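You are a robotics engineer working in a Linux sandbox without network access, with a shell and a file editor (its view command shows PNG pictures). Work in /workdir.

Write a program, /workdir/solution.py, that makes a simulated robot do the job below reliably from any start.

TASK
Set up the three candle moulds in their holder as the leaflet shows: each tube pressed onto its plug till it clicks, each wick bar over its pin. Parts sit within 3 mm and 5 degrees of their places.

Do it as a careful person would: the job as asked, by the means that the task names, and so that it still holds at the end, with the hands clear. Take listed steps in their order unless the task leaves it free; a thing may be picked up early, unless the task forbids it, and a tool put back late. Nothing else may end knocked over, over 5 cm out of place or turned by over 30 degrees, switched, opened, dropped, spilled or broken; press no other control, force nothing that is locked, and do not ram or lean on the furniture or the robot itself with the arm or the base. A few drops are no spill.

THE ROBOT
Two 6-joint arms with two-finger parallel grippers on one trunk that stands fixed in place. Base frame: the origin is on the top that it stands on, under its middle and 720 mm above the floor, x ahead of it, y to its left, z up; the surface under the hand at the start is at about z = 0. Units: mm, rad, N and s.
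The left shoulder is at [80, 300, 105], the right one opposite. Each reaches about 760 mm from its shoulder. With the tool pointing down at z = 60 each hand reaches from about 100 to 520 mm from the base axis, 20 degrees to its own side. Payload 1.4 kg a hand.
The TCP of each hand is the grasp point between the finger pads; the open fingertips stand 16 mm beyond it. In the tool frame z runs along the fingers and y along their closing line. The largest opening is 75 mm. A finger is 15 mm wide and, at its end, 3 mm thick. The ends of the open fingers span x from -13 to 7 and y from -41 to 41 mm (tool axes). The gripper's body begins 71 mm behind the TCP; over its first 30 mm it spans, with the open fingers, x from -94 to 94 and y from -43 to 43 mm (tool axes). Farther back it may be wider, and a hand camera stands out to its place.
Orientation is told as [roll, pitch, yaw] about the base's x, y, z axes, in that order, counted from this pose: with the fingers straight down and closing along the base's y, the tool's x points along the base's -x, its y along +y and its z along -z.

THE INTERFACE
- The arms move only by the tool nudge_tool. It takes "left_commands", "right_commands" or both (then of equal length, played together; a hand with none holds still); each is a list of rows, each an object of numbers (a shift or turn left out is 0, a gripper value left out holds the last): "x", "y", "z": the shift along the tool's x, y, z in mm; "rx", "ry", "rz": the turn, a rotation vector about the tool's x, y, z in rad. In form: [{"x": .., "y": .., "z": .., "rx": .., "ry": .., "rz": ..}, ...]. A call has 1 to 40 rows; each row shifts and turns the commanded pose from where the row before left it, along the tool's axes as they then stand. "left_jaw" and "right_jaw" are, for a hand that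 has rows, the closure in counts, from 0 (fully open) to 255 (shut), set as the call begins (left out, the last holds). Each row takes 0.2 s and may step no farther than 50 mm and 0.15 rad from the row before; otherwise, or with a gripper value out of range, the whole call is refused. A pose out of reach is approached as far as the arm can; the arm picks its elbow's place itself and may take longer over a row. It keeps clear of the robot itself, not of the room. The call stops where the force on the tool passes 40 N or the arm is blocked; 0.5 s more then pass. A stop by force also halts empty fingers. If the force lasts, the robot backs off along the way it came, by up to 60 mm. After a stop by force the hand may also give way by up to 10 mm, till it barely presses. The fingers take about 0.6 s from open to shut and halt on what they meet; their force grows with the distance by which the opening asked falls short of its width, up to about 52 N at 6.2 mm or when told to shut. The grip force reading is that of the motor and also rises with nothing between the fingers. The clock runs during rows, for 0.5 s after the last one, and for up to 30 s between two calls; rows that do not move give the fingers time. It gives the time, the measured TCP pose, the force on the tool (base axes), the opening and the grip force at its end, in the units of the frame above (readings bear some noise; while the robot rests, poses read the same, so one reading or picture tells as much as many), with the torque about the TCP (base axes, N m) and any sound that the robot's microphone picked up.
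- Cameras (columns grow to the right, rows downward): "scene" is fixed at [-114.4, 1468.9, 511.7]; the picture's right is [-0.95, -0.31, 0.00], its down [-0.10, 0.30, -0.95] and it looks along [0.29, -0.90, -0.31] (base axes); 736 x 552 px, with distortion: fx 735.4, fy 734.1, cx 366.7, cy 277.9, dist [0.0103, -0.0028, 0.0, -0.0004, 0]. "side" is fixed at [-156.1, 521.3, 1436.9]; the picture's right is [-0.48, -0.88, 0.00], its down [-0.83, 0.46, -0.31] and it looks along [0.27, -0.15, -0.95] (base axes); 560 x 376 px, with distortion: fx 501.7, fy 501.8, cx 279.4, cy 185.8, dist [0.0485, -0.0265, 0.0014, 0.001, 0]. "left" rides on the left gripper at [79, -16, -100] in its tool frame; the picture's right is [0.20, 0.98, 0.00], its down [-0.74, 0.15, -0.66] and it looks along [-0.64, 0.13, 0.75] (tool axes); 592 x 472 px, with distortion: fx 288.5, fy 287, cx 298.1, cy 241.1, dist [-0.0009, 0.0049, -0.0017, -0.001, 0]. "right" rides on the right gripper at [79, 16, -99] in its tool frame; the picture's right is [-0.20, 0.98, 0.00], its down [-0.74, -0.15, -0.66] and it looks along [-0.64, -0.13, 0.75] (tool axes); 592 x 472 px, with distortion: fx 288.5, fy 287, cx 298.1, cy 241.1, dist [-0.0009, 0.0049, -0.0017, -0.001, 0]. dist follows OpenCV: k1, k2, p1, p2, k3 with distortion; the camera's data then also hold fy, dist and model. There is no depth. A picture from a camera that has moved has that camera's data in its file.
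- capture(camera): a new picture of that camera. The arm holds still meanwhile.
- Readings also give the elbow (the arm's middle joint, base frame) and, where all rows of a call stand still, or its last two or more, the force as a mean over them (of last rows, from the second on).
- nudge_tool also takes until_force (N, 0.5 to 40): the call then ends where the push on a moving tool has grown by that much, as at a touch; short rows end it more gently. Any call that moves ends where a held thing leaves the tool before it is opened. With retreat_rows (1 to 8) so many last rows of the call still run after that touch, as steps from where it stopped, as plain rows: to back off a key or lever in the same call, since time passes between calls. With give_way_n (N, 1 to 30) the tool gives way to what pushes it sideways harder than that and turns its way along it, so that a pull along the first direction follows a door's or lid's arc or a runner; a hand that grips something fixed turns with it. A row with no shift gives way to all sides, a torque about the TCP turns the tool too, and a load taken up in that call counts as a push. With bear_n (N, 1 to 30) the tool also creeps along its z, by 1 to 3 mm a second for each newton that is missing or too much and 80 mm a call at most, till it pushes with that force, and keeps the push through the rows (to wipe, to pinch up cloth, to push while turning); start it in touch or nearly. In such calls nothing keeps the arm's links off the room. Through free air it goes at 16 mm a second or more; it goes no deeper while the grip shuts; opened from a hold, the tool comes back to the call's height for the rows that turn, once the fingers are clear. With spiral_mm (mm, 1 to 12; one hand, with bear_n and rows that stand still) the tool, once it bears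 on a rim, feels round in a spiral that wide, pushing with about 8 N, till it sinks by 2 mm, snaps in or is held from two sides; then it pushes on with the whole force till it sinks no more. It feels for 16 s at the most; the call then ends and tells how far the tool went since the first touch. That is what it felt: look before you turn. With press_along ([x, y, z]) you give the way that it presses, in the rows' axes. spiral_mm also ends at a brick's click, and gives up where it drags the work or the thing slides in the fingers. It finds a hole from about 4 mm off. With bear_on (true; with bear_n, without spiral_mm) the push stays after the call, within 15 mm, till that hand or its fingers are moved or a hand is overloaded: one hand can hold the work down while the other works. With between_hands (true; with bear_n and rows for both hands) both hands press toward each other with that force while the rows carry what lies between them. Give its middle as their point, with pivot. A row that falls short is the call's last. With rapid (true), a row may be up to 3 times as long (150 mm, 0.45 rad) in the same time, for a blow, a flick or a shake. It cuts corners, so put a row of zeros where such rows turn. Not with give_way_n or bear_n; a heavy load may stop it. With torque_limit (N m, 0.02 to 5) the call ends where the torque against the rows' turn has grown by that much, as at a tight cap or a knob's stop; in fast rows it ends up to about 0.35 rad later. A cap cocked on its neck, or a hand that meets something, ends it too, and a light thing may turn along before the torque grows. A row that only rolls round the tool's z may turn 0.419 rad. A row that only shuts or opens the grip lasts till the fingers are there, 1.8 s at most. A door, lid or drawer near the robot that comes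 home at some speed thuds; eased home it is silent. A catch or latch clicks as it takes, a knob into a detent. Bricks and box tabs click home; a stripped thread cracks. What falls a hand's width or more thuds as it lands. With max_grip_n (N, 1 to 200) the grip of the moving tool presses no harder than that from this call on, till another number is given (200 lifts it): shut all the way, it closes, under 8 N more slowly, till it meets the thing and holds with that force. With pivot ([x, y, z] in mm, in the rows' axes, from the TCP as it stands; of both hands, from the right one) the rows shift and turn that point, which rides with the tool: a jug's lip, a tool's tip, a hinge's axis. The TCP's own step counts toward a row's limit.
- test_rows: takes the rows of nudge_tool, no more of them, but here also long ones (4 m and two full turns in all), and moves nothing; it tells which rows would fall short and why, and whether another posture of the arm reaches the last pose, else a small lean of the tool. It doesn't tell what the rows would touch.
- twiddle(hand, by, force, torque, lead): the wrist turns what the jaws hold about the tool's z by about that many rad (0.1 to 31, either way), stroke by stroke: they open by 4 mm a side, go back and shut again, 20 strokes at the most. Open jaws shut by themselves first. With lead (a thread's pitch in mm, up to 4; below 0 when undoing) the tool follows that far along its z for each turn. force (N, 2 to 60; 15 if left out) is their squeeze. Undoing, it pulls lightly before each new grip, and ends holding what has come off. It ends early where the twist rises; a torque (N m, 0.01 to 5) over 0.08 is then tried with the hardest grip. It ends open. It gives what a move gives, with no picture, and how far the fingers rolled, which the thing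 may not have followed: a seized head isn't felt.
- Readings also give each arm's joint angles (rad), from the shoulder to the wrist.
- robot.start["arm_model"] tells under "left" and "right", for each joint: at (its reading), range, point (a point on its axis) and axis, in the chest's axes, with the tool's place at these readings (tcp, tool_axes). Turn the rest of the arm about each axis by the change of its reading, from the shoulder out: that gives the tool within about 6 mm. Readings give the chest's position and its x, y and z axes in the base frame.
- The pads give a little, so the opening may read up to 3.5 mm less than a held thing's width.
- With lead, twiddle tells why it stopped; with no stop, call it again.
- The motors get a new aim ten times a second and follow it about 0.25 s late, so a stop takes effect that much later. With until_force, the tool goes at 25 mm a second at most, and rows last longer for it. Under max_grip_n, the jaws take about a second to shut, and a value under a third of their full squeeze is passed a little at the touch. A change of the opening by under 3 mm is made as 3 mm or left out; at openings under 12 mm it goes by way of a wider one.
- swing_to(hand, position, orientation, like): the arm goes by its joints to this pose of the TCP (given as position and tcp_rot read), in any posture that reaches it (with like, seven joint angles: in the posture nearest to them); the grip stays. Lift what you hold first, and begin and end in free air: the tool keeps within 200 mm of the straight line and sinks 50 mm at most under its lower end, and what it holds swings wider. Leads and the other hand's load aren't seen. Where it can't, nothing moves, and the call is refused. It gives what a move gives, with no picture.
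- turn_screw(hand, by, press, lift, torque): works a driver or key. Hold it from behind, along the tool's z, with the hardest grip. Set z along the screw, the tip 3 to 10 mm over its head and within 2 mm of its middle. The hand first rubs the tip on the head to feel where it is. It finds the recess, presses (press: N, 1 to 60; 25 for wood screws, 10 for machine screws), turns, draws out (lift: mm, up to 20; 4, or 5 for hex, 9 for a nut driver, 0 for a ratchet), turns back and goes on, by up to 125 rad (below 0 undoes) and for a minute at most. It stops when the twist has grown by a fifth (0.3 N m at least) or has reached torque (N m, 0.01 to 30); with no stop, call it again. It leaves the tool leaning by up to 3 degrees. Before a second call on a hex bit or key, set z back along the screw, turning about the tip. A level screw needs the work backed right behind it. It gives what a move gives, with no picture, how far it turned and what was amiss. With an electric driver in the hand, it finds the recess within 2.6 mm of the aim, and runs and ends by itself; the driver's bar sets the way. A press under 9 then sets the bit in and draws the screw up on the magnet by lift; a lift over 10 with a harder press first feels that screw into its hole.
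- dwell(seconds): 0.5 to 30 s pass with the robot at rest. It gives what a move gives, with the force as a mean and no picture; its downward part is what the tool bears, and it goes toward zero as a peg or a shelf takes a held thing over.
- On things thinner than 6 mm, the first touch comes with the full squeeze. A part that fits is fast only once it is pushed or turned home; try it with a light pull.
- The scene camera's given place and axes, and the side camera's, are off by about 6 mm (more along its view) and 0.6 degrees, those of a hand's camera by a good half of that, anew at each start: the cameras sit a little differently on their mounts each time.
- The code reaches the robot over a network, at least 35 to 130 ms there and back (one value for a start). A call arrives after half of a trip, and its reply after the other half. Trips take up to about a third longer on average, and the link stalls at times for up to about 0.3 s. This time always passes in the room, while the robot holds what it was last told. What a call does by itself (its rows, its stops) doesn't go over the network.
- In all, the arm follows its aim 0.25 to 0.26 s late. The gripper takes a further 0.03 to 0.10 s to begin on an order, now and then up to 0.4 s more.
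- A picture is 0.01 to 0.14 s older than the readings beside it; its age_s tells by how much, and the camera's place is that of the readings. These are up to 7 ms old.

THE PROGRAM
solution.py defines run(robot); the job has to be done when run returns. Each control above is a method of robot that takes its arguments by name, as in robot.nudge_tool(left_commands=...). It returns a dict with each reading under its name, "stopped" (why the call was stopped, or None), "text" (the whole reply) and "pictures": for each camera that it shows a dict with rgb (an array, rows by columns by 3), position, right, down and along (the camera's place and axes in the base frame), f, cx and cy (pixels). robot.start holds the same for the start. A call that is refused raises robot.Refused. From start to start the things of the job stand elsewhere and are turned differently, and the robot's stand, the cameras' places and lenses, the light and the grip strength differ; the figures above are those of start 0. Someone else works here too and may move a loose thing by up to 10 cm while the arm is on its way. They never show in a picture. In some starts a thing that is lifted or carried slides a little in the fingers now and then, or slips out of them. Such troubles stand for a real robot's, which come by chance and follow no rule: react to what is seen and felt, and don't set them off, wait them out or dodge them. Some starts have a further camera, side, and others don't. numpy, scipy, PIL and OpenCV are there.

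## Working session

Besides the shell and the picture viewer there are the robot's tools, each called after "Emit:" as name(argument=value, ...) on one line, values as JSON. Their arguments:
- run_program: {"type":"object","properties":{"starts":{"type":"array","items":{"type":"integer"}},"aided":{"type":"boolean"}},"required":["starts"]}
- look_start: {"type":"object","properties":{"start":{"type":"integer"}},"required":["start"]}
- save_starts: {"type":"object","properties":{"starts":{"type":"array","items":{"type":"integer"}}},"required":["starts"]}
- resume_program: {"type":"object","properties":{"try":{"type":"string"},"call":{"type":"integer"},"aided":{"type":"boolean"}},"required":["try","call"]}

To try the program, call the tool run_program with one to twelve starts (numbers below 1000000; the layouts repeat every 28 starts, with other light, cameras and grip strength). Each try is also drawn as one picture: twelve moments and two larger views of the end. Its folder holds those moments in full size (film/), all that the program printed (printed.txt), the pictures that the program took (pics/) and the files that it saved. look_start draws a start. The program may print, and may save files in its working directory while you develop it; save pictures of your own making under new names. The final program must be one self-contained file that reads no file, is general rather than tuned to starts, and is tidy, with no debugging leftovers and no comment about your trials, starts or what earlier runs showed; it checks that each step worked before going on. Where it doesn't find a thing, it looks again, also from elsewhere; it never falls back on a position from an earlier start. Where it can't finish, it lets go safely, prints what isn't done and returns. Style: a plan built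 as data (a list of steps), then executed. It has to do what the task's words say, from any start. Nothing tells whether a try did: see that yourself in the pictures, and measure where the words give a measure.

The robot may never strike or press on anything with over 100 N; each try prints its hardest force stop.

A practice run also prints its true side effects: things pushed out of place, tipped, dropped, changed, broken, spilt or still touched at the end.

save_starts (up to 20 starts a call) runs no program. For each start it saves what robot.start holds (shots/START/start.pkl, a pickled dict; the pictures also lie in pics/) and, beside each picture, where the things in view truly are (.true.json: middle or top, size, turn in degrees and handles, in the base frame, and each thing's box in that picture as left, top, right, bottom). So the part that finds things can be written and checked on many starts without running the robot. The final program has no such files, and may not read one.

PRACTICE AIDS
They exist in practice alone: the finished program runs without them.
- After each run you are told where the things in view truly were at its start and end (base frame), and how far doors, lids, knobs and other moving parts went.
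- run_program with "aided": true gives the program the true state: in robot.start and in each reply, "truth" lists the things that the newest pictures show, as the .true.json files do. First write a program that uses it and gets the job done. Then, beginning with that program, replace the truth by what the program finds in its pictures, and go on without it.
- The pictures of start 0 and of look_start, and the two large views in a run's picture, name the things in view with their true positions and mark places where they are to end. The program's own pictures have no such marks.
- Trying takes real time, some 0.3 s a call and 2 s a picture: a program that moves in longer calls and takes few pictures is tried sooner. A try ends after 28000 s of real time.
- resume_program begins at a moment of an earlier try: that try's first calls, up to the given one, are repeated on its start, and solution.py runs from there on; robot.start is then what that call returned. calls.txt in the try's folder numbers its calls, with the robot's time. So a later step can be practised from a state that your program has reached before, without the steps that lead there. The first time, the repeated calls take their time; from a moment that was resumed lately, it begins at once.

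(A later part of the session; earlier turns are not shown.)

```bash
cd /workdir && ls -la src dev && wc -l src/*.py && cat src/a_geometry.py src/b_robot.py
```

```text
dev:
total 292
drwxr-xr-x 2 agent agent  4096 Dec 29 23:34 .
drwxr-xr-x 9 agent agent  4096 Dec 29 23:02 ..
-rw-r--r-- 1 agent agent 86834 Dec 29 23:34 _all.py
-rw-r--r-- 1 agent agent   512 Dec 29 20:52 crop.py
-rw-r--r-- 1 agent agent  1283 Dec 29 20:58 ex1.py
-rw-r--r-- 1 agent agent  2181 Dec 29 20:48 exlib.py
-rw-r--r-- 1 agent agent  3307 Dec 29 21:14 fing.py
-rw-r--r-- 1 agent agent 14831 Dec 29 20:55 fit5.pkl
-rw-r--r-- 1 agent agent  4658 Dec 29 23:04 holders.pkl
-rw-r--r-- 1 agent agent  1146 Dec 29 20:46 k0.py
-rw-r--r-- 1 agent agent  2804 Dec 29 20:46 kin.py
-rw-r--r-- 1 agent agent  1881 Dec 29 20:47 kin_core.py
-rw-r--r-- 1 agent agent  5423 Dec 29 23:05 ld.py
-rwxr-xr-x 1 agent agent   134 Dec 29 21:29 mk.sh
-rw-r--r-- 1 agent agent 50427 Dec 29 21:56 obs.pkl
-rw-r--r-- 1 agent agent  1466 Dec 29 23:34 p1.py
-rw-r--r-- 1 agent agent   378 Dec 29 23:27 pics.py
-rw-r--r-- 1 agent agent  1110 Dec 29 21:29 rec.py
-rw-r--r-- 1 agent agent  1328 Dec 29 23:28 rp.py
-rw-r--r-- 1 agent agent   549 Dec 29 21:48 s1.py
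-rw-r--r-- 1 agent agent  1008 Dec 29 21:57 s2.py
-rw-r--r-- 1 agent agent  1133 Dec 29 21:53 s3.py
-rw-r--r-- 1 agent agent  1066 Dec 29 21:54 s4.py
-rw-r--r-- 1 agent agent  2039 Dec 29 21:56 s5.py
-rw-r--r-- 1 agent agent  2164 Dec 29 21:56 s6.py
-rw-r--r-- 1 agent agent   733 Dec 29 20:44 sheet.py
-rw-r--r-- 1 agent agent   404 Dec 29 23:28 t.py
-rw-r--r-- 1 agent agent   825 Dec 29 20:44 tab.py
-rw-r--r-- 1 agent agent  7744 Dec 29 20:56 vis0.py
-rw-r--r-- 1 agent agent  2462 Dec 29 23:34 why.py
-rw-r--r-- 1 agent agent   764 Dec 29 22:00 x1.py
-rw-r--r-- 1 agent agent  2472 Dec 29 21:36 x2.py
-rw-r--r-- 1 agent agent   234 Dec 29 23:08 x3.py
-rw-r--r-- 1 agent agent  1061 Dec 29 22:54 x4.py

src:
total 108
drwxr-xr-x 2 agent agent  4096 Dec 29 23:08 .
drwxr-xr-x 9 agent agent  4096 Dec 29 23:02 ..
-rw-r--r-- 1 agent agent  5310 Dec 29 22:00 a_geometry.py
-rw-r--r-- 1 agent agent  6185 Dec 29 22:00 b_robot.py
-rw-r--r-- 1 agent agent 11922 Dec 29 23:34 c_things.py
-rw-r--r-- 1 agent agent 15003 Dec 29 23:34 d_vision.py
-rw-r--r-- 1 agent agent  7032 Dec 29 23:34 e_arm.py
-rw-r--r-- 1 agent agent  8783 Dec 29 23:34 f_scene.py
-rw-r--r-- 1 agent agent  5693 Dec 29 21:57 g_survey.py
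-rw-r--r-- 1 agent agent 11467 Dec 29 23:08 h_survey.py
-rw-r--r-- 1 agent agent  7601 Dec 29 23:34 i_planner.py
-rw-r--r-- 1 agent agent  7838 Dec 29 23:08 j_handling.py
  154 src/a_geometry.py
  119 src/b_robot.py
  233 src/c_things.py
  257 src/d_vision.py
  146 src/e_arm.py
  168 src/f_scene.py
  112 src/g_survey.py
  207 src/h_survey.py
  124 src/i_planner.py
  143 src/j_handling.py
 1663 total
"""Sets up three candle moulds: plugs into the holder, tubes onto the plugs, bars over the pins.

Lengths are in mm and angles in rad.  A pose is a 4 x 4 matrix; most functions also take stacks of them.
"""
import contextlib
import copy
import itertools
from collections import namedtuple

import cv2
import numpy as np
from scipy.sparse.csgraph import dijkstra
from scipy.spatial.transform import Rotation

DEG = np.pi / 180
X, Y, Z = range(3)


class Trouble(Exception):
    """A step did not work out, but may do so when it is tried afresh."""


class NoWay(Trouble):
    """An arm cannot get to a posture; it has not moved."""


# ---------------------------------------------------------------- geometry

def shift(x=0., y=0., z=0.):
    offset = np.stack(np.broadcast_arrays(x, y, z), -1)
    pose = np.tile(np.eye(4), offset.shape[:-1] + (1, 1))
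    pose[..., :3, 3] = offset
    return pose


def turn(axis, angle):
    pose = np.tile(np.eye(4), np.shape(angle) + (1, 1))
    i, j = (axis + 1) % 3, (axis + 2) % 3
    pose[..., i, i] = pose[..., j, j] = np.cos(angle)
    pose[..., j, i] = np.sin(angle)
    pose[..., i, j] = -np.sin(angle)
    return pose


def twist(motion):
    """The pose that a shift and a rotation vector stand for."""
    pose = shift(*np.moveaxis(np.asarray(motion, float)[..., :3], -1, 0))
    pose[..., :3, :3] = Rotation.from_rotvec(np.asarray(motion, float)[..., 3:]).as_matrix()
    return pose


def untwist(pose):
    return np.concatenate([pose[..., :3, 3], Rotation.from_matrix(pose[..., :3, :3]).as_rotvec()], -1)


inverse = np.linalg.inv


def apply(pose, points):
    return points @ np.swapaxes(pose[..., :3, :3], -1, -2) + pose[..., None, :3, 3]


def length(vector):
    return np.linalg.norm(vector, axis=-1)


def unit(vector):
    return vector / np.maximum(length(vector), 1e-9)[..., None]


def apart(a, b):
    """Distance between the origins of two poses."""
    return length(a[..., :3, 3] - b[..., :3, 3])


def between(a, b, shares):
    """Poses on the straight way from a to b."""
    return a @ twist(np.outer(shares, untwist(inverse(a) @ b)))


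def least_squares(residual, start, spread, softness, rounds=4):
    """Robust Gauss-Newton with a zero-mean prior.  Gives the solution and the information in the data."""
    x = np.array(start, float)
    for _ in range(rounds):
        r = residual(x)
        slope = np.array([(residual(x + step) - r) / 1e-4 for step in 1e-4 * np.eye(len(x))]).T
        weight = 1 / (1 + (r / softness) ** 2)
        information = slope.T @ (slope * weight[:, None])
        x -= np.linalg.solve(information + np.diag(spread ** -2.), slope.T @ (weight * r) + x / spread ** 2)
    return x, information


class Solid(namedtuple('Solid', 'pose half')):
    """A box (three half sizes) or a cylinder about z (radius and half height)."""

    def at(self, pose):
        return Solid(pose @ self.pose, self.half)

    def distance(self, points):
        x, y, z = np.moveaxis(np.abs((points - self.pose[:3, 3]) @ self.pose[:3, :3]), -1, 0)
        reach = (x, y, z) if len(self.half) == 3 else (np.sqrt(x * x + y * y), z)
        over = [r - h for r, h in zip(reach, self.half)]
        return np.sqrt(sum(np.maximum(o, 0) ** 2 for o in over)) + np.minimum(np.maximum.reduce(over), 0)

    def corners(self):
        """Points whose convex hull is the solid."""
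        if len(self.half) == 3:
            return apply(self.pose, np.array(list(itertools.product((-1, 1), repeat=3))) * self.half)
        radius, height = self.half
        return apply(self.pose, np.vstack([ring(radius, z, 24)[:, 0] for z in (-height, height)]))


def box(low, high):
    return Solid(shift(*np.add(low, high) / 2), np.subtract(high, low) / 2)


def cylinder(radius, bottom, top):
    return Solid(shift(z=(bottom + top) / 2), (radius, (top - bottom) / 2))


def segment(a, b, count):
    """Samples of a straight edge: for each a point and, a short way along the edge, a second one."""
    a, b = np.array(a, float), np.array(b, float)
    points = a + (np.arange(count)[:, None] + .5) / count * (b - a)
    return np.stack([points, points + .2 * unit(b - a)], 1)


def ring(radius, z, count):
    """Samples of a circular edge about the z axis, in the form that segment gives."""
    angle = np.arange(count)[:, None] * 2 * np.pi / count + np.array([0, .01])
    return np.stack([radius * np.cos(angle), radius * np.sin(angle), 0 * angle + z], -1)


def beads(a, b, radius, count):
    """A row of spheres (x, y, z, radius)."""
    return np.c_[np.linspace(a, b, count), np.full(count, radius)]


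def hoop(radius, z, thickness):
    """Spheres on a circle about the z axis."""
    return np.c_[ring(radius, z, 12)[:, 0], np.full(12, thickness)]


def narrow(room, frames, spheres, solids):
    """Lowers room to the gaps between spheres that ride on these frames and solids, each with an allowance."""
    middle = spheres[:, :3].mean(0)
    reach = np.max(length(spheres[:, :3] - middle) + spheres[:, 3])
    centres, hubs = apply(frames, spheres[:, :3]), apply(frames, middle[None])[:, 0]
    for solid, allowance in solids:
        near = solid.distance(hubs) - reach - allowance < room
        if near.any():
            room[near] = np.minimum(room[near], (solid.distance(centres[near]) - spheres[:, 3]).min(1) - allowance)


# ---------------------------------------------------------------- the robot's build

SIDES = {'left': 1, 'right': -1}
ARM_BASE = np.array([60., 300., 105.])
SHOULDER, UPPER_ARM, FOREARM, WRIST = 20., 264.05, np.array([245., 0., 60.]), 74.
TOOL = np.array([44., 0., 166.3])
DOWN = turn(Y, np.pi)
JOINT_LOW = np.array([-2.583, -1.535, .035, -1.535, .2, -2.059])
JOINT_HIGH = np.array([3.019, 2.059, 3.054, 1.535, 2.94, 2.059])
STIFFNESS = np.array([80., 80., 80., 10., 10., 10.])  # N m per rad
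FRICTION = np.array([.25, .65, .55, .55, .4, .5]) * DEG  # by how much a joint trails its aim
MASSES = [(1, (0, 0, 132), 1.4), (2, (130, 0, 50), 1.), (4, (0, 0, 0), .5), (5, (-40, 0, -105), .9)]  # link, place, kg
WIDEST = 75.


def links(side, q):
    """The frames of the six links; the last one is the tool's."""
    q = np.moveaxis(q, -1, 0)
    steps = [shift(*ARM_BASE * (1, side, 1)) @ turn(Z, -side * q[0]),
             shift(SHOULDER) @ turn(Y, q[1]),
             shift(z=UPPER_ARM) @ turn(Y, q[2] - np.pi / 2),
             shift(*FOREARM) @ turn(Y, q[3] - np.pi / 2),
             shift(z=-WRIST) @ turn(X, side * (q[4] - np.pi / 2)),
             turn(Z, side * q[5]) @ DOWN @ shift(*TOOL)]
    return list(itertools.accumulate(steps, np.matmul))


def joints_for(side, tool):
    """Joint angles for tool poses; NaN where they are out of reach."""
    x, y, z = np.moveaxis(tool[..., :3, 3] - tool[..., :3, :3] @ TOOL - ARM_BASE * (1, side, 1), -1, 0)
    heading = np.arctan2(y, x)
    local = turn(Z, -heading) @ tool @ DOWN
    pitch = np.arctan2(local[..., 0, 2], local[..., 2, 2])
    lean = np.arcsin(np.clip(-local[..., 1, 2], -1, 1))
    roll = np.arctan2(local[..., 1, 0], local[..., 1, 1])
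    out, up = np.hypot(x, y) - SHOULDER + WRIST * np.sin(pitch), z + WRIST * np.cos(pitch)
    fore = length(FOREARM)
    cosine = (out ** 2 + up ** 2 - UPPER_ARM ** 2 - fore ** 2) / (2 * UPPER_ARM * fore)
    bend = np.arccos(np.where(np.abs(cosine) < 1, cosine, np.nan))
    shoulder = np.arctan2(out, up) - np.arctan2(fore * np.sin(bend), UPPER_ARM + fore * np.cos(bend))
    elbow = bend + np.arctan2(FOREARM[Z], FOREARM[X])
    return np.stack([-side * heading, shoulder, elbow, pitch + np.pi - shoulder - elbow,
                     np.pi / 2 + side * lean, side * roll], -1)


def joint_axes(side, frames):
    """A point on each joint's axis, and the axis."""
    points = np.stack([frame[..., :3, 3] for frame in frames[:5] + frames[4:5]], -2)
    columns = [(Z, -side), (Y, 1), (Y, 1), (Y, 1), (X, side), (Z, -side)]
    return points, np.stack([sign * frame[..., :3, axis] for frame, (axis, sign) in zip(frames, columns)], -2)


def joint_torques(side, frames, point, force):
    """Torques (N m) about the joints from a force (N) at a point."""
    origins, axes = joint_axes(side, frames)
    return np.sum(np.cross(point[..., None, :] - origins, force) * axes, -1) / 1000


def weight_torques(side, q):
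    frames = links(side, q)
    return sum(joint_torques(side, frames, (frames[link] @ shift(*place))[..., :3, 3], (0, 0, -9.81 * mass))
               * (np.arange(6) <= link) for link, place, mass in MASSES)


def finger_spheres(opening):
    """Small spheres that cover both fingers; rows give depth, back edge and thickness."""
    rows = [(14.5, -5, 3), (8, -12, 4), (0, -19, 5.5), (-9, -28, 7), (-19, -37, 11), (-31, -49, 16), (-44, -62, 22), (-57, -82, 25)]
    one = np.vstack([beads((6.5 - t / 2, opening / 2 + t / 2, z), (back + t / 2, opening / 2 + t / 2, z), t / 2,
                           int((6.5 - back) / (t + 3)) + 2) for z, back, t in rows])
    return np.vstack([one, one * (1, -1, 1, 1)])


def hand_spheres(side):
    """The gripper's body, its motor and the camera on its stalk, in the tool's frame."""
    return np.vstack([beads((-76, y, -84), (-11, y, -84), 22, 3) for y in (-26, 0, 26)]
                     + [beads((-44, 0, -120), (-44, 0, -165), 35, 3), beads((-5, 0, -116), (62, -14 * side, -118), 11, 5),
                        [(86, -17 * side, -108, 19)]])


LINK_SPHERES = {1: beads((0, 0, 0), (0, 0, UPPER_ARM), 42, 7),
                2: np.vstack([[(18, 0, 38, 44)], beads((55, 0, 60), (245, 0, 60), 38, 6)]),
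                3: beads((0, 0, -45), (66, 0, -70), 37, 3)}
LINK_BOXES = [(1, box((-38, -42, -35), (38, 42, UPPER_ARM + 40))), (2, box((-30, -40, 20), (280, 40, 98))),
              (3, box((-35, -36, -110), (102, 36, 0))), (5, box((-98, -64, -200), (10, 64, 16))),
              (5, box((0, -34, -130), (104, 34, -90)))]
MAST = [cylinder(57, 0, 44), cylinder(42, 44, 130), cylinder(27, 0, 900).at(shift(z=110) @ turn(Y, -.273))]


def arm_foot(side):
    place = shift(ARM_BASE[X], side * ARM_BASE[Y])
    return [cylinder(48, 0, 125).at(place), box((-38, -102, 0), (38, 102, 10)).at(place)]


def gripper_hulls(opening):
    """Convex shapes, in the tool's frame, that cover what the gripper hides from its own camera."""
    cuts = [[(x, opening / 2 + y, z) for x in (6.3, back) for y in (0, thickness)]
            for z, back, thickness in [(16, -7, 3), (-10, -29, 7.4), (-54, -72, 26), (-69, -90, 26)]]
    fingers = [np.array(a + b) * (1, sign, 1) for a, b in zip(cuts, cuts[1:]) for sign in (-1, 1)]
    return fingers + [box((-94, -46, -112), (9, 46, -60)).corners()]


def camera_mount(side):
    """Where the hand's camera is meant to sit in the tool's frame."""
    right, along = np.array([.2032 * side, .9791, 0]), np.array([-.6429, .1335 * side, .7542])
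    mount = shift(79., -16.4 * side, -99.3)
    mount[:3, :3] = Rotation.from_matrix(np.transpose([right, np.cross(along, right), along])).as_matrix()
    return mount


def finger_outline(opening):
    """Samples of the edges that the fingers show to the hand's camera, in the tool's frame."""
    outer = [(5.8, 3.3, 13), (5.8, 5.6, 0), (5.8, 7.4, -10), (5.8, 10.6, -18), (5.8, 17.8, -35), (5.8, 24.8, -52)]
    inner = [(-8.8, .2, 13), (-14.4, .2, 7), (-24.7, .6, -5), (-38.4, 1.5, -20), (-51.8, 2.4, -35)]
    tip = [(4.2, .7, 18.6), (4.2, 1.8, 18.6)]
    one = np.vstack([segment(a, b, 6) for line in (outer, inner, tip) for a, b in zip(line, line[1:])])
    one += (0, opening / 2, 0)
    return np.vstack([one, one * (1, -1, 1)])
```

```bash
cd /workdir && cat src/c_things.py
```

```text
# ---------------------------------------------------------------- the things on the table

Mould = namedtuple('Mould', 'name bar_name pocket_x plug_radius tube_length')
MOULDS = [Mould('stout', 'long', -90., 30., 70.), Mould('middle', 'middle', 0., 25., 100.),
          Mould('slim', 'short', 85., 20., 130.)]
HOLDER_TOP, POCKET_FLOOR, TUBE_WALL = 22., 14., 1.2
FLANGE, SPIGOT, PIN_RADIUS, PIN_OVER_TUBE = 13., 23., 1.5, 24.
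BAR_WIDTH, BAR_HEIGHT, BAR_FOOT = 14., 17., 7.
TABLE, RED, WOOD, GREY, GLINT = range(5)  # the colours that are told apart; GLINT is a thin bright line
Holds = namedtuple('Holds', 'poses widths costs seat_costs')


def box_edges(low, high, counts):
    """Samples of a box's edges; counts gives their number along x, y and z."""
    corners = np.array(list(itertools.product(*zip(low, high))), float)
    return np.vstack([segment(a, b, counts[np.argmax(a != b)])
                      for a, b in itertools.combinations(corners, 2) if np.sum(a != b) == 1])


def flanks(radius, bottom, top, eye, count):
    """Samples of the two lines where the side of a cylinder turns away from the eye."""
    half = np.arccos(min(1, radius / np.hypot(eye[X], eye[Y])))
    angles = np.arctan2(eye[Y], eye[X]) + np.array([-half, half])
    return np.vstack([segment((x, y, bottom), (x, y, top), count)
                      for x, y in zip(radius * np.cos(angles), radius * np.sin(angles))])


class Thing:
    """Its shape is given in its own frame: solids that fill it, and the edges that an eye may see."""
    pose = None

    def solids_at(self, pose=None):
        return [solid.at(self.pose if pose is None else pose) for solid in self.solids]

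    def hull(self):
        """Points whose convex hull is the patch of its colour."""
        return np.vstack([solid.corners() for solid in self.solids if min(solid.half) > PIN_RADIUS])

    def shows_rim_only(self, pose):
        return False


class Holder(Thing):
    """The origin lies under the middle pocket, and x points to the slim one."""
    name, colour, seat = 'holder', WOOD, np.eye(4)
    low, high = (-140, -45, 0), (130, 45, HOLDER_TOP)
    solids = [box(low, high)]

    def edges(self, eye):
        rims = [ring(mould.plug_radius + 1, HOLDER_TOP, 40) + (mould.pocket_x, 0, 0) for mould in MOULDS]
        return np.vstack([box_edges(self.low, self.high, (44, 18, 4))] + rims)


class Leaflet(Thing):
    """A board that leans back on a foot; it faces along its -y."""
    name, colour = 'leaflet', GREY
    slope = np.arctan2(265, 136)
    solids = [box((-210, 0, -25), (210, 298, 0)).at(shift(y=-96) @ turn(X, slope)), box((-210, -20, 0), (210, 97, 130))]


class Stack(Thing):
    """Things in their seats, taken as one.  Its frame is the holder's."""

    def __init__(self, *things):
        self.things, self.name = things, things[-1].name
        self.solids = [solid for thing in things for solid in thing.solids_at(thing.seat)]

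    def edges(self, eye):
        return np.vstack([apply(thing.seat, thing.edges(apply(inverse(thing.seat), eye[None])[0])) for thing in self.things])


def only(allowed, cost):
    return np.where(allowed, cost, np.inf)


def joined(*holds):
    return Holds(*map(np.concatenate, zip(*holds)))


class Part(Thing):
    """A loose part.  While it is held, grip is its pose in the tool's frame.

    rests are the ways in which it may lie on the table, and turns the motions that leave it looking the same.
    holds are poses of the tool in its frame; each has a cost, and a further one for putting the part in its seat.
    askew are errors of its pose that the closing fingers put right, each with a cost.
    seat is its place in the holder's frame, on the stack called base.  It comes down there from the height lift,
    its tip meets the base at the height entry unless it is lined up, and it is let go at the height release.
    """
    grip, is_round, is_seated, is_upset = None, True, False, False
    tip, release, back_off, askew = np.eye(4), 0., 55., [(np.eye(4), 0.)]

    def __init__(self, mould):
        self.mould, self.tube_radius = mould, mould.plug_radius - 2.3

    def holds_across(self, width, heights, tilts, ahead, frame=np.eye(4), cost=0.):
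        """The fingers close on the frame's z axis, this far beyond the TCP, and lean away from the camera by the tilt."""
        height, tilt = np.array(list(itertools.product(heights, tilts))).T
        poses = frame @ shift(z=height) @ turn(Y, -tilt * DEG) @ DOWN @ shift(z=-ahead)
        room = np.full(len(poses), 50.)
        for side in SIDES.values():
            narrow(room, poses, hand_spheres(side), [(solid, 0) for solid in self.solids])
        costs, seat_costs = self.judge(height, tilt)
        return Holds(*(column[room > 3] for column in (poses, np.full(len(poses), width), costs + cost, seat_costs + cost)))

    def resting(self, rotation):
        """Its pose on the table when it is turned so."""
        return shift(z=-min(solid.corners()[:, Z].min() for solid in self.solids_at(rotation))) @ rotation

    def upset(self):
        """From now on it may also lie as it would after a fall."""
        if not self.is_upset:
            rests, holds = self.fallen()
            self.rests, self.holds, self.is_upset = self.rests + rests, joined(self.holds, *holds), True

    def fallen(self):
        return [], []

    def spheres(self, pose):
        return np.c_[apply(pose, self.beads[:, :3]), self.beads[:, 3]]

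    def shows_heading(self, pose):
        """Whether a turn about the vertical changes it."""
        return not self.is_round or abs(pose[Z, Z]) < .9

    def rested(self, pose):
        """The nearest pose in which it rests on the table."""
        rests = (np.array(self.rests)[:, None] @ self.turns).reshape(-1, 4, 4)
        rest = rests[np.argmax(rests[:, Z, :3] @ pose[Z, :3])]
        (a, b), (c, d) = (pose @ inverse(rest))[:2, :2]
        return shift(*pose[:2, 3]) @ turn(Z, np.arctan2(c - b, a + d)) @ rest


class Plug(Part):
    """The origin is the middle of its underside, and z runs up the pin."""
    colour, lift, entry, back_off = RED, 35., HOLDER_TOP - POCKET_FLOOR, 45.
    turns = turn(Z, np.arange(0, 360, 15) * DEG)

    def __init__(self, mould, holder):
        super().__init__(mould)
        self.name, self.seat, self.base = f'{mould.name} plug', shift(mould.pocket_x, 0, POCKET_FLOOR), Stack(holder)
        self.height = FLANGE + mould.tube_length + PIN_OVER_TUBE
        radius = mould.plug_radius
        self.solids = [cylinder(radius, 0, FLANGE), cylinder(radius - 4.5, FLANGE, 20), cylinder(radius - 6, 20, SPIGOT),
                       cylinder(PIN_RADIUS, SPIGOT, self.height)]
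        self.beads = np.vstack([hoop(radius - 8, 10, 11), beads((0, 0, 20), (0, 0, self.height), 4, 20)])
        self.rests = [np.eye(4)]
        self.holds = self.holds_across(2 * PIN_RADIUS, self.height - np.array([15, 35, 55]), range(-50, 81, 10), 0)

    def fallen(self):
        lying = self.resting(turn(Y, np.pi / 2 + np.arctan2(self.mould.plug_radius - 1, self.height - FLANGE)))
        return [lying, turn(Z, np.pi) @ lying], [self.holds_across(2 * PIN_RADIUS, [46], range(-90, 91, 10), 8, cost=3)]

    def judge(self, height, tilt):
        return height / 40, only((tilt > -35) & (tilt < 55), np.abs(tilt - 12) / 12)

    def edges(self, eye):
        radius = self.mould.plug_radius
        return np.vstack([ring(radius, 1, 48), ring(radius, FLANGE, 48), ring(radius - 4.5, 20, 48),
                          flanks(radius, 2, FLANGE - 1, eye, 5), flanks(PIN_RADIUS, 30, self.height - 5, eye, 22)])


class Tube(Part):
    """The origin is its middle, and z is its axis."""
    colour, entry = GREY, SPIGOT - FLANGE
    turns = np.vstack([Plug.turns, Plug.turns @ DOWN])

    def __init__(self, plug):
        super().__init__(plug.mould)
        self.name, self.half = f'{self.mould.name} tube', self.mould.tube_length / 2
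        self.seat, self.base = plug.seat @ shift(z=FLANGE + self.half), Stack(*plug.base.things, plug)
        self.lift, self.tip = 2 * self.half + PIN_OVER_TUBE + 15, shift(z=-self.half)
        self.solids = [cylinder(self.tube_radius, -self.half, self.half)]
        self.beads = np.vstack([hoop(self.tube_radius - 6, z, 8) for z in np.linspace(5 - self.half, self.half - 5, 9)])
        self.rests = [self.resting(np.eye(4)), self.resting(turn(Y, np.pi / 2))]
        self.holds = joined(self.holds_across(2 * self.tube_radius, np.arange(self.half - 20, -4, -10.), range(-90, 91, 8), 4),
                            self.holds_across(2 * self.tube_radius, [0, self.half - 20], range(-90, 91, 15), 12, cost=12))

    def judge(self, height, tilt):
        return np.abs(height) / 40, only((tilt > 0) & (tilt < 65), np.abs(tilt - 14) / 6 + np.maximum(0, tilt - 40))

    def shows_rim_only(self, pose):
        """Standing, its side mirrors the table."""
        return not self.shows_heading(pose)

    def edges(self, eye):
        return np.vstack([ring(self.tube_radius - wall, z, 48) for z in (-self.half, self.half) for wall in (0, TUBE_WALL)]
                         + [flanks(self.tube_radius, 2 - self.half, self.half - 2, eye, 30)])


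class Bar(Part):
    """The origin lies under the hole, level with the soles of its feet, and x runs along it."""
    colour, is_round, lift, entry, release, back_off = WOOD, False, PIN_OVER_TUBE + 14, PIN_OVER_TUBE, 3., 32.
    turns, tip = turn(Z, np.array([0, np.pi])), shift(z=BAR_FOOT)
    askew = [(shift(z=12) @ turn(Z, yaw * DEG) @ turn(X, roll * DEG) @ shift(z=-12), 9. * (abs(yaw) + abs(roll)) / 20)
             for yaw in (0, -24, 24) for roll in (0, -18, 18)]

    def __init__(self, plug, tube):
        super().__init__(plug.mould)
        self.name, self.span = f'{self.mould.bar_name} bar', 2 * self.mould.plug_radius + 14
        self.seat, self.base = tube.seat @ shift(z=tube.half - BAR_FOOT), Stack(plug, tube)
        x, y = self.span / 2, BAR_WIDTH / 2
        self.solids = [box((-x, -y, BAR_FOOT), (x, y, BAR_HEIGHT)),
                       box((-x, -y, 0), (8 - x, y, BAR_FOOT)), box((x - 8, -y, 0), (x, y, BAR_FOOT))]
        self.beads = beads((6 - x, 0, 9), (x - 6, 0, 9), 11, 8)
        self.rests = [np.eye(4)]
        profile = [(-x, 0), (-x, BAR_HEIGHT), (x, BAR_HEIGHT), (x, 0), (x - 8, 0), (x - 8, BAR_FOOT), (8 - x, BAR_FOOT), (8 - x, 0)]
        lines = [((a[0], side, a[1]), (b[0], side, b[1])) for side in (-y, y) for a, b in zip(profile, np.roll(profile, 1, 0))]
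        lines += [((a[0], -y, a[1]), (a[0], y, a[1])) for a in profile]
        self.samples = np.vstack([segment(a, b, int(length(np.subtract(a, b)) ** .5 * 2)) for a, b in lines]
                                 + [ring(2.3, z, 12) for z in (BAR_FOOT, BAR_HEIGHT)])
        self.fits_lengthwise, tilts = self.span < WIDEST - 8, range(-50, 66, 5)
        self.holds = self.holds_across(BAR_WIDTH, [15], tilts, 10)
        if self.fits_lengthwise:
            self.holds = joined(self.holds, self.holds_across(self.span, [12], tilts, 10, turn(Z, np.pi / 2)))

    def fallen(self):
        """It is turned upright about its length if the fingers span that, and else by standing it on one end."""
        tilts, middle = range(-165, 181, 15), shift(z=BAR_HEIGHT / 2 + 1)
        if self.fits_lengthwise:
            holds = [self.holds_across(self.span, [0], tilts, 11, middle @ turn(Z, np.pi / 2), 3)]
        else:
            holds = [self.holds_across(BAR_WIDTH, [0], tilts, 11, middle, 3),
                     self.holds_across(BAR_HEIGHT - BAR_FOOT, [0], tilts, 12, shift(z=12) @ turn(X, np.pi / 2), 3)]
        rotations = [turn(axis, angle * DEG) for axis, angle in ((X, 90), (X, -90), (Y, 90), (Y, -90), (X, 180))]
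        return [self.resting(rotation) for rotation in rotations], holds

    def judge(self, height, tilt):
        return np.minimum(np.abs(tilt - 10) / 15, 4), only(np.abs(tilt) < 66, 0)

    def edges(self, eye):
        return self.samples
```

```bash
cd /workdir && cat src/d_vision.py
```

```text
# ---------------------------------------------------------------- seeing

Fit = namedtuple('Fit', 'pose support count information')
MAP_STEP = 4.
MAP_X, MAP_Y = np.arange(-400, 1000, MAP_STEP), np.arange(-1000, 1000, MAP_STEP)
MAP = np.stack(np.meshgrid(MAP_X, MAP_Y), -1)


def ramp(value, low, high):
    return np.clip((value - low) / (high - low), 0, 1)


def camera_pose(picture):
    pose = shift(*picture['position'])
    pose[:3, :3] = Rotation.from_matrix(np.transpose([picture[k] for k in ('right', 'down', 'along')])).as_matrix()
    return pose


def sample(image, pixels, outside=cv2.BORDER_CONSTANT):
    return cv2.remap(image, pixels.astype(np.float32), None, cv2.INTER_LINEAR, borderMode=outside)


class Shot:
    """A picture with its camera's pose.  In free, the pixels that show the robot are cleared."""
    arm = None

    def __init__(self, picture, pose):
        self.rgb, self.pose = picture['rgb'], pose
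        self.focal = np.array([picture['f'], picture.get('fy', picture['f'])])
        self.centre = np.array([picture['cx'], picture['cy']])
        self.distortion = np.array(picture.get('dist', [0.] * 5))
        self.free = np.ones(self.rgb.shape[:2], np.uint8)
        self.free[:3] = 0
        self.colours = self.tell_colours()

    def place(self):
        """Sets a hand camera's pose and the gripper's shadow in its picture from the arm's calibration."""
        self.pose = self.arm.camera(self.read)
        self.tool = self.pose @ inverse(self.arm.mount)
        self.free = self.unobstructed
        self.free = self.without([apply(self.tool, hull) for hull in gripper_hulls(self.opening)], 3)

    def project(self, points):
        """Pixels of points in the base frame; those behind the camera land far outside the picture."""
        local = (points - self.pose[:3, 3]) @ self.pose[:3, :3]
        x, y = np.moveaxis(np.clip(local[..., :2] / np.maximum(local[..., 2:], 1e-3), -100, 100), -1, 0)
        k1, k2, p1, p2, k3 = self.distortion
        r = np.minimum(x * x + y * y, 2)
        gain = 1 + r * (k1 + r * (k2 + r * k3))
        u, v = np.clip(x, -1.5, 1.5), np.clip(y, -1.5, 1.5)
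        return np.stack([x * gain + 2 * p1 * u * v + p2 * (r + 2 * u * u),
                         y * gain + 2 * p2 * u * v + p1 * (r + 2 * v * v)], -1) * self.focal + self.centre

    def ray(self, pixel):
        return self.pose[:3, :3] @ np.append((pixel - self.centre) / self.focal, 1)

    def pixel_size(self, points):
        return length(points - self.pose[:3, 3]) / self.focal[0]

    def shows(self, points):
        return sample(self.free, self.project(points)[None])[0] > 0

    def tell_colours(self):
        """How well each pixel matches each colour (0 to 255), judged against the table's green."""
        red, green, blue = cv2.split(np.log(cv2.GaussianBlur(self.rgb.astype(np.float32), (0, 0), 1.) + 8))
        tints = np.dstack([red - green, blue - green, green])
        seen = sample(tints, self.project(np.dstack([MAP, 0 * MAP[..., 0]])[::2, ::2])).reshape(-1, 3)
        seen = np.vstack([seen[(seen[:, 0] < -.03) & (seen[:, 1] < -.1) & (seen[:, 1] > -.42)], [(-.16, -.25, 4.8)] * 30])
        u, v, light = np.moveaxis(tints - np.median(seen, 0).astype(np.float32), -1, 0)
        is_red = ramp(u + .5 * v, .55, .8)
        warm = ramp(u - .6 * v, .22, .34) * ramp(u, .13, .25)
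        off_table = ramp(u + .4 * v, .08, .17)
        pale = np.log(cv2.GaussianBlur(self.rgb[..., ::2].mean(2, dtype=np.float32), (0, 0), .6) + 12)
        ridge = cv2.morphologyEx(pale, cv2.MORPH_TOPHAT, cv2.getStructuringElement(cv2.MORPH_ELLIPSE, (9, 9)))
        shares = [(1 - off_table) * (1 - warm) * ramp(v, -.3, -.2), is_red, warm * (1 - is_red),
                  off_table * (1 - warm) * ramp(light, -.75, -.45), ramp(cv2.dilate(ridge, np.ones((3, 3))), .1, .3)]
        return [(255 * share).astype(np.uint8) for share in shares]

    def outline(self, points):
        return cv2.convexHull(self.project(points).astype(np.float32))[:, 0]

    def without(self, hulls, margin):
        """A copy of free in which these convex shapes are cleared as well, with a margin in pixels."""
        free = self.free.copy()
        for points in hulls:
            depth = (points - self.pose[:3, 3]) @ self.pose[:3, Z] - 12
            ahead = depth > 0
            if ahead.any():
                share = depth[ahead, None] / (depth[ahead, None] - depth[~ahead])
                cuts = points[ahead, None] + share[..., None] * (points[~ahead] - points[ahead, None])
                polygon = np.round(self.outline(np.vstack([points[ahead], cuts.reshape(-1, 3)]))).astype(np.int32)
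                cv2.fillConvexPoly(free, polygon, 0)
                cv2.polylines(free, [polygon], True, 0, 2 * margin + 1)
        return free

    def find_edges(self, samples, reach, slide=0):
        """Looks across each edge sample for a step in colour.  Gives which have one, its pixel and the normal.

        With slide, all samples are first moved together by up to so many pixels, to where they meet the most steps.
        """
        pixels = self.project(samples)
        along = unit(pixels[:, 1] - pixels[:, 0])
        normal, pixels = along @ [[0, 1], [-1, 0]], pixels[:, 0]
        offsets = np.arange(-reach - slide - 1.5, reach + slide + 1.6, .5)
        lines = pixels[:, None] + offsets[:, None] * normal[:, None]
        image = self.rgb.astype(np.float32)
        profile = sum(sample(image, lines + k * along[:, None], cv2.BORDER_REPLICATE) for k in (-1.6, -.5, .5, 1.6)) / 4
        profile = profile @ np.array([[1, 1, 1], [6, -6, 0], [0, 4.5, -4.5]]).T / 3 / (profile.mean((1, 2)) + 12)[:, None, None]
        profile = (profile[:, :-2] + 2 * profile[:, 1:-1] + profile[:, 2:]) / 4
        step, offsets = length(profile[:, 3:] - profile[:, :-3]), offsets[3:-4] + .25
        before, at, after = step[:, :-2], step[:, 1:-1], step[:, 2:]
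        moves = np.array([move for move in itertools.product(range(-slide, slide + 1), repeat=2) if length(move) <= slide])
        columns = np.clip(np.round(2 * (normal @ moves.T - offsets[0])).astype(int), 0, len(offsets) - 1)
        votes = np.take_along_axis(np.tanh(at / .3), columns, 1).sum(0) * (1 - .1 * length(moves) / (slide + 1))
        away = (offsets - (normal @ moves[np.argmax(votes)])[:, None]) / reach
        peaks = at * (at >= before) * (at > after) * (np.abs(away) < 1)
        best = np.arange(len(at)), np.argmax(np.minimum(peaks, .3) * np.exp(-.5 * away ** 2), 1)
        offset = offsets[best[1]] + .25 * np.clip((before - after)[best] / np.minimum((before + after - 2 * at)[best], -1e-6), -1, 1)
        found = peaks[best] > .07
        return found, (pixels + offset[:, None] * normal)[found], normal[found]

    def visible_edges(self, thing, pose, others):
        """The samples of a thing's edges, in its own frame, that nothing hides."""
        eye = self.pose[:3, 3]
        samples = thing.edges(apply(inverse(pose), eye[None])[0])
        points = apply(pose, samples[:, 0])
        clear = self.shows(points)
        if self.arm:
            size = self.rgb.shape[1::-1]
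            clear |= (apply(inverse(self.tool), points)[:, X] > 9) & (length(points - self.tool[:3, 3]) < 70) & np.all(
                np.abs(self.project(points) - np.divide(size, 2)) < np.divide(size, 2) - 4, 1)
        travel = np.r_[.4, 1, 2, 3.5, 5.5, np.arange(8, 230, 6.)]
        sight = points[:, None] + travel[:, None] * unit(eye - points)[:, None]
        within = travel < length(eye - points)[:, None]
        for solids, margin in ((thing.solids_at(pose), -.04), (others, np.where(travel < 12, -.04, 1.5))):
            for solid in solids:
                clear &= ~np.any((solid.distance(sight) < margin) & within, 1)
        return samples[clear]

    def fit(self, thing, pose, spread, others=(), frame=None, reaches=(5, 3, 2, 2), slide=0):
        """Moves a thing onto its edges in the picture.

        It may leave the given pose by about spread, along and about the axes of frame.
        """
        frame = shift(*pose[:3, 3]) if frame is None else frame
        inner, motion = inverse(frame) @ pose, np.zeros(6)
        for reach, slide in zip(reaches, [slide] + [0] * len(reaches)):
            samples = self.visible_edges(thing, pose, others)
            if len(samples) < 12:
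                return Fit(pose, 0, 0, None)
            found, pixels, normal = self.find_edges(apply(pose, samples), reach, slide)
            points = apply(inner, samples[found, 0])

            def residual(x):
                return np.sum((self.project(apply(frame @ twist(x), points)) - pixels) * normal, 1) / .6

            motion, information = least_squares(residual, motion, np.array(spread, float), reach / 2.5 + slide)
            pose = frame @ twist(motion) @ inner
        count = np.sum(np.abs(residual(motion)) < 1.4)
        return Fit(pose, count / len(samples), count, information)

    def best_fit(self, thing, pose, spread, others, frame, tries):
        """Fits from the given pose and, as long as no fit is good, from others round it."""
        best = self.fit(thing, pose, spread, others, frame, (2, 3, 2, 2), slide=12)
        for motion in np.random.default_rng(0).normal(size=(tries, 6)) * spread * np.linspace(1, 4, tries)[:, None]:
            if best.support > .77:
                break
            fit = self.fit(thing, frame @ twist(motion) @ inverse(frame) @ pose, spread, others, frame, (2, 3, 2, 2), slide=12)
            if fit.support * fit.count > 1.12 * best.support * best.count:
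                best = fit
        return best

    def overlap(self, thing, poses, free, reach=0):
        """Slides each pose level by up to reach (mm) to where its silhouette best fills a patch of its colour.

        Gives the best overlap (0 to 1) and its pose.
        """
        if thing.shows_rim_only(poses[0]):
            return self.rim_overlap(thing, poses[0], free, reach)
        hull, best = thing.hull(), (0., poses[0])
        colour = self.colours[thing.colour] * free
        for pose in poses:
            points = apply(pose, hull)
            middle = points.mean(0)
            polygon, size = self.outline(points), self.pixel_size(middle)
            if np.ptp(polygon, axis=0).max() > 900:
                continue
            band, slack = int(np.clip(11 / size, 4, 14)), int(reach / size)
            corner = np.floor(polygon.min(0)).astype(int) - band
            inside = np.zeros(np.ceil(polygon.max(0) - corner + band + 1).astype(int)[::-1], np.uint8)
            cv2.fillConvexPoly(inside, np.round(16 * (polygon - corner)).astype(np.int32), 1, shift=4)
            around = cv2.dilate(inside, np.ones((2 * band + 1,) * 2))
            move, extent = np.c_[np.eye(2), slack - corner], tuple(np.add(inside.shape[::-1], 2 * slack))
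            patch, window = (cv2.warpAffine(image, move, extent) for image in (colour, free))
            hit, near, seen = (cv2.matchTemplate(a, b, cv2.TM_CCORR) for a, b in ((patch, inside), (patch, around), (window, inside)))
            score = hit / (255 * (.75 * seen + .25 * inside.sum()) + near - hit + 1)
            row, column = np.unravel_index(np.argmax(score), score.shape)
            if score[row, column] > best[0]:
                rays = [self.ray(self.project(middle) + offset) for offset in ((0, 0), (column - slack, row - slack))]
                old, new = (ray * (middle[Z] - self.pose[Z, 3]) / min(ray[Z], -.05) for ray in rays)
                best = float(score[row, column]), shift(*(new - old)[:2]) @ pose
        return best

    def rim_overlap(self, tube, pose, free, reach):
        """Like overlap, for the glint on the rim of a standing tube."""
        rim, beside = rim_pattern(tube, 1.)
        steps = np.arange(-(len(rim) // 2) - int(reach), len(rim) // 2 + int(reach) + 1.)
        pixels = self.project(pose[:3, 3] + np.dstack(np.meshgrid(steps, steps, tube.half)))
        glint, window = (sample(image, pixels).astype(np.float32) for image in (self.colours[GLINT] * free, free))
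        hit, near, seen = (cv2.matchTemplate(a, b, cv2.TM_CCORR) for a, b in ((glint, rim), (glint, beside), (window, rim)))
        score = (hit - .7 * near) / (255 * (.75 * seen + .25))
        row, column = np.unravel_index(np.argmax(score), score.shape)
        return float(score[row, column]), shift(column - int(reach), row - int(reach)) @ pose


def rim_pattern(tube, step):
    """Weights for a tube's rim, and for the bands beside it, on a grid with this step."""
    steps = step * np.arange(-int((tube.tube_radius + 9) / step), int((tube.tube_radius + 9) / step) + 1)
    away = np.abs(np.hypot(steps, steps[:, None]) - tube.tube_radius + TUBE_WALL / 2)
    return [(band / band.sum()).astype(np.float32) for band in (ramp(away, step, 0), (away > 6) & (away < 9.5))]


def colour_map(shots, colour, height, frees=None):
    """From above: the share of the shots that show this colour at this height, and how well they see the place."""
    points = np.dstack([MAP, np.full(MAP.shape[:2], height)])
    votes = weights = np.zeros(MAP.shape[:2])
    for shot, free in zip(shots, frees or [shot.free for shot in shots]):
        pixels, size = shot.project(points), shot.pixel_size(points)
        weight = sample(free, pixels) * np.clip((shot.pose[Z, 3] - height) / (size * shot.focal[0]), 0, 1) / np.maximum(size, 1.2) ** 2
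        votes, weights = votes + weight * sample(shot.colours[colour], pixels) / 255, weights + weight
    return (votes / (weights + .004)).astype(np.float32), weights


def best_place(shots, probes, headings):
    """Finds a big thing.  Each probe gives a colour, a height, a weight and a rectangle in the thing's frame."""
    maps = {key: colour_map(shots, *key)[0] for key in {probe[:2] for probe in probes}}
    cells, best = np.stack(np.meshgrid(*[np.arange(-70, 71) * MAP_STEP] * 2), -1), (-np.inf, None)
    for heading in headings:
        local, kernels = cells @ turn(Z, heading)[:2, :2], dict.fromkeys(maps, 0)
        for colour, height, weight, low, high in probes:
            inside = np.all((local >= low) & (local <= high), -1)
            kernels[colour, height] += weight * inside / inside.sum()
        score = sum(cv2.filter2D(maps[key], -1, kernels[key], borderType=cv2.BORDER_CONSTANT) for key in maps)
        cell = np.unravel_index(np.argmax(score), score.shape)
        if score[cell] > best[0]:
            best = score[cell], shift(*MAP[cell]) @ turn(Z, heading)
    return best


HOLDER_PROBES = [(WOOD, 18, 2.2, (-135, -45), (135, 45)), (WOOD, 18, -2.6, (-175, -85), (175, 85)),
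                 (TABLE, 18, .5, (-135, 60), (135, 100)), (TABLE, 18, .5, (-135, -100), (135, -60))]
LEAFLET_PROBES = [(TABLE, 0, .3, (-210, -130), (210, -106))] + [
    probe for z in (25, 135, 240) for y in [-96 + z / np.tan(Leaflet.slope)]
    for probe in ((GREY, z, .25, (-205, y - 4), (205, y + 4)),
                  (GREY, z, -.06, (-260, y - 4), (-220, y + 4)), (GREY, z, -.06, (220, y - 4), (260, y + 4)))]
```

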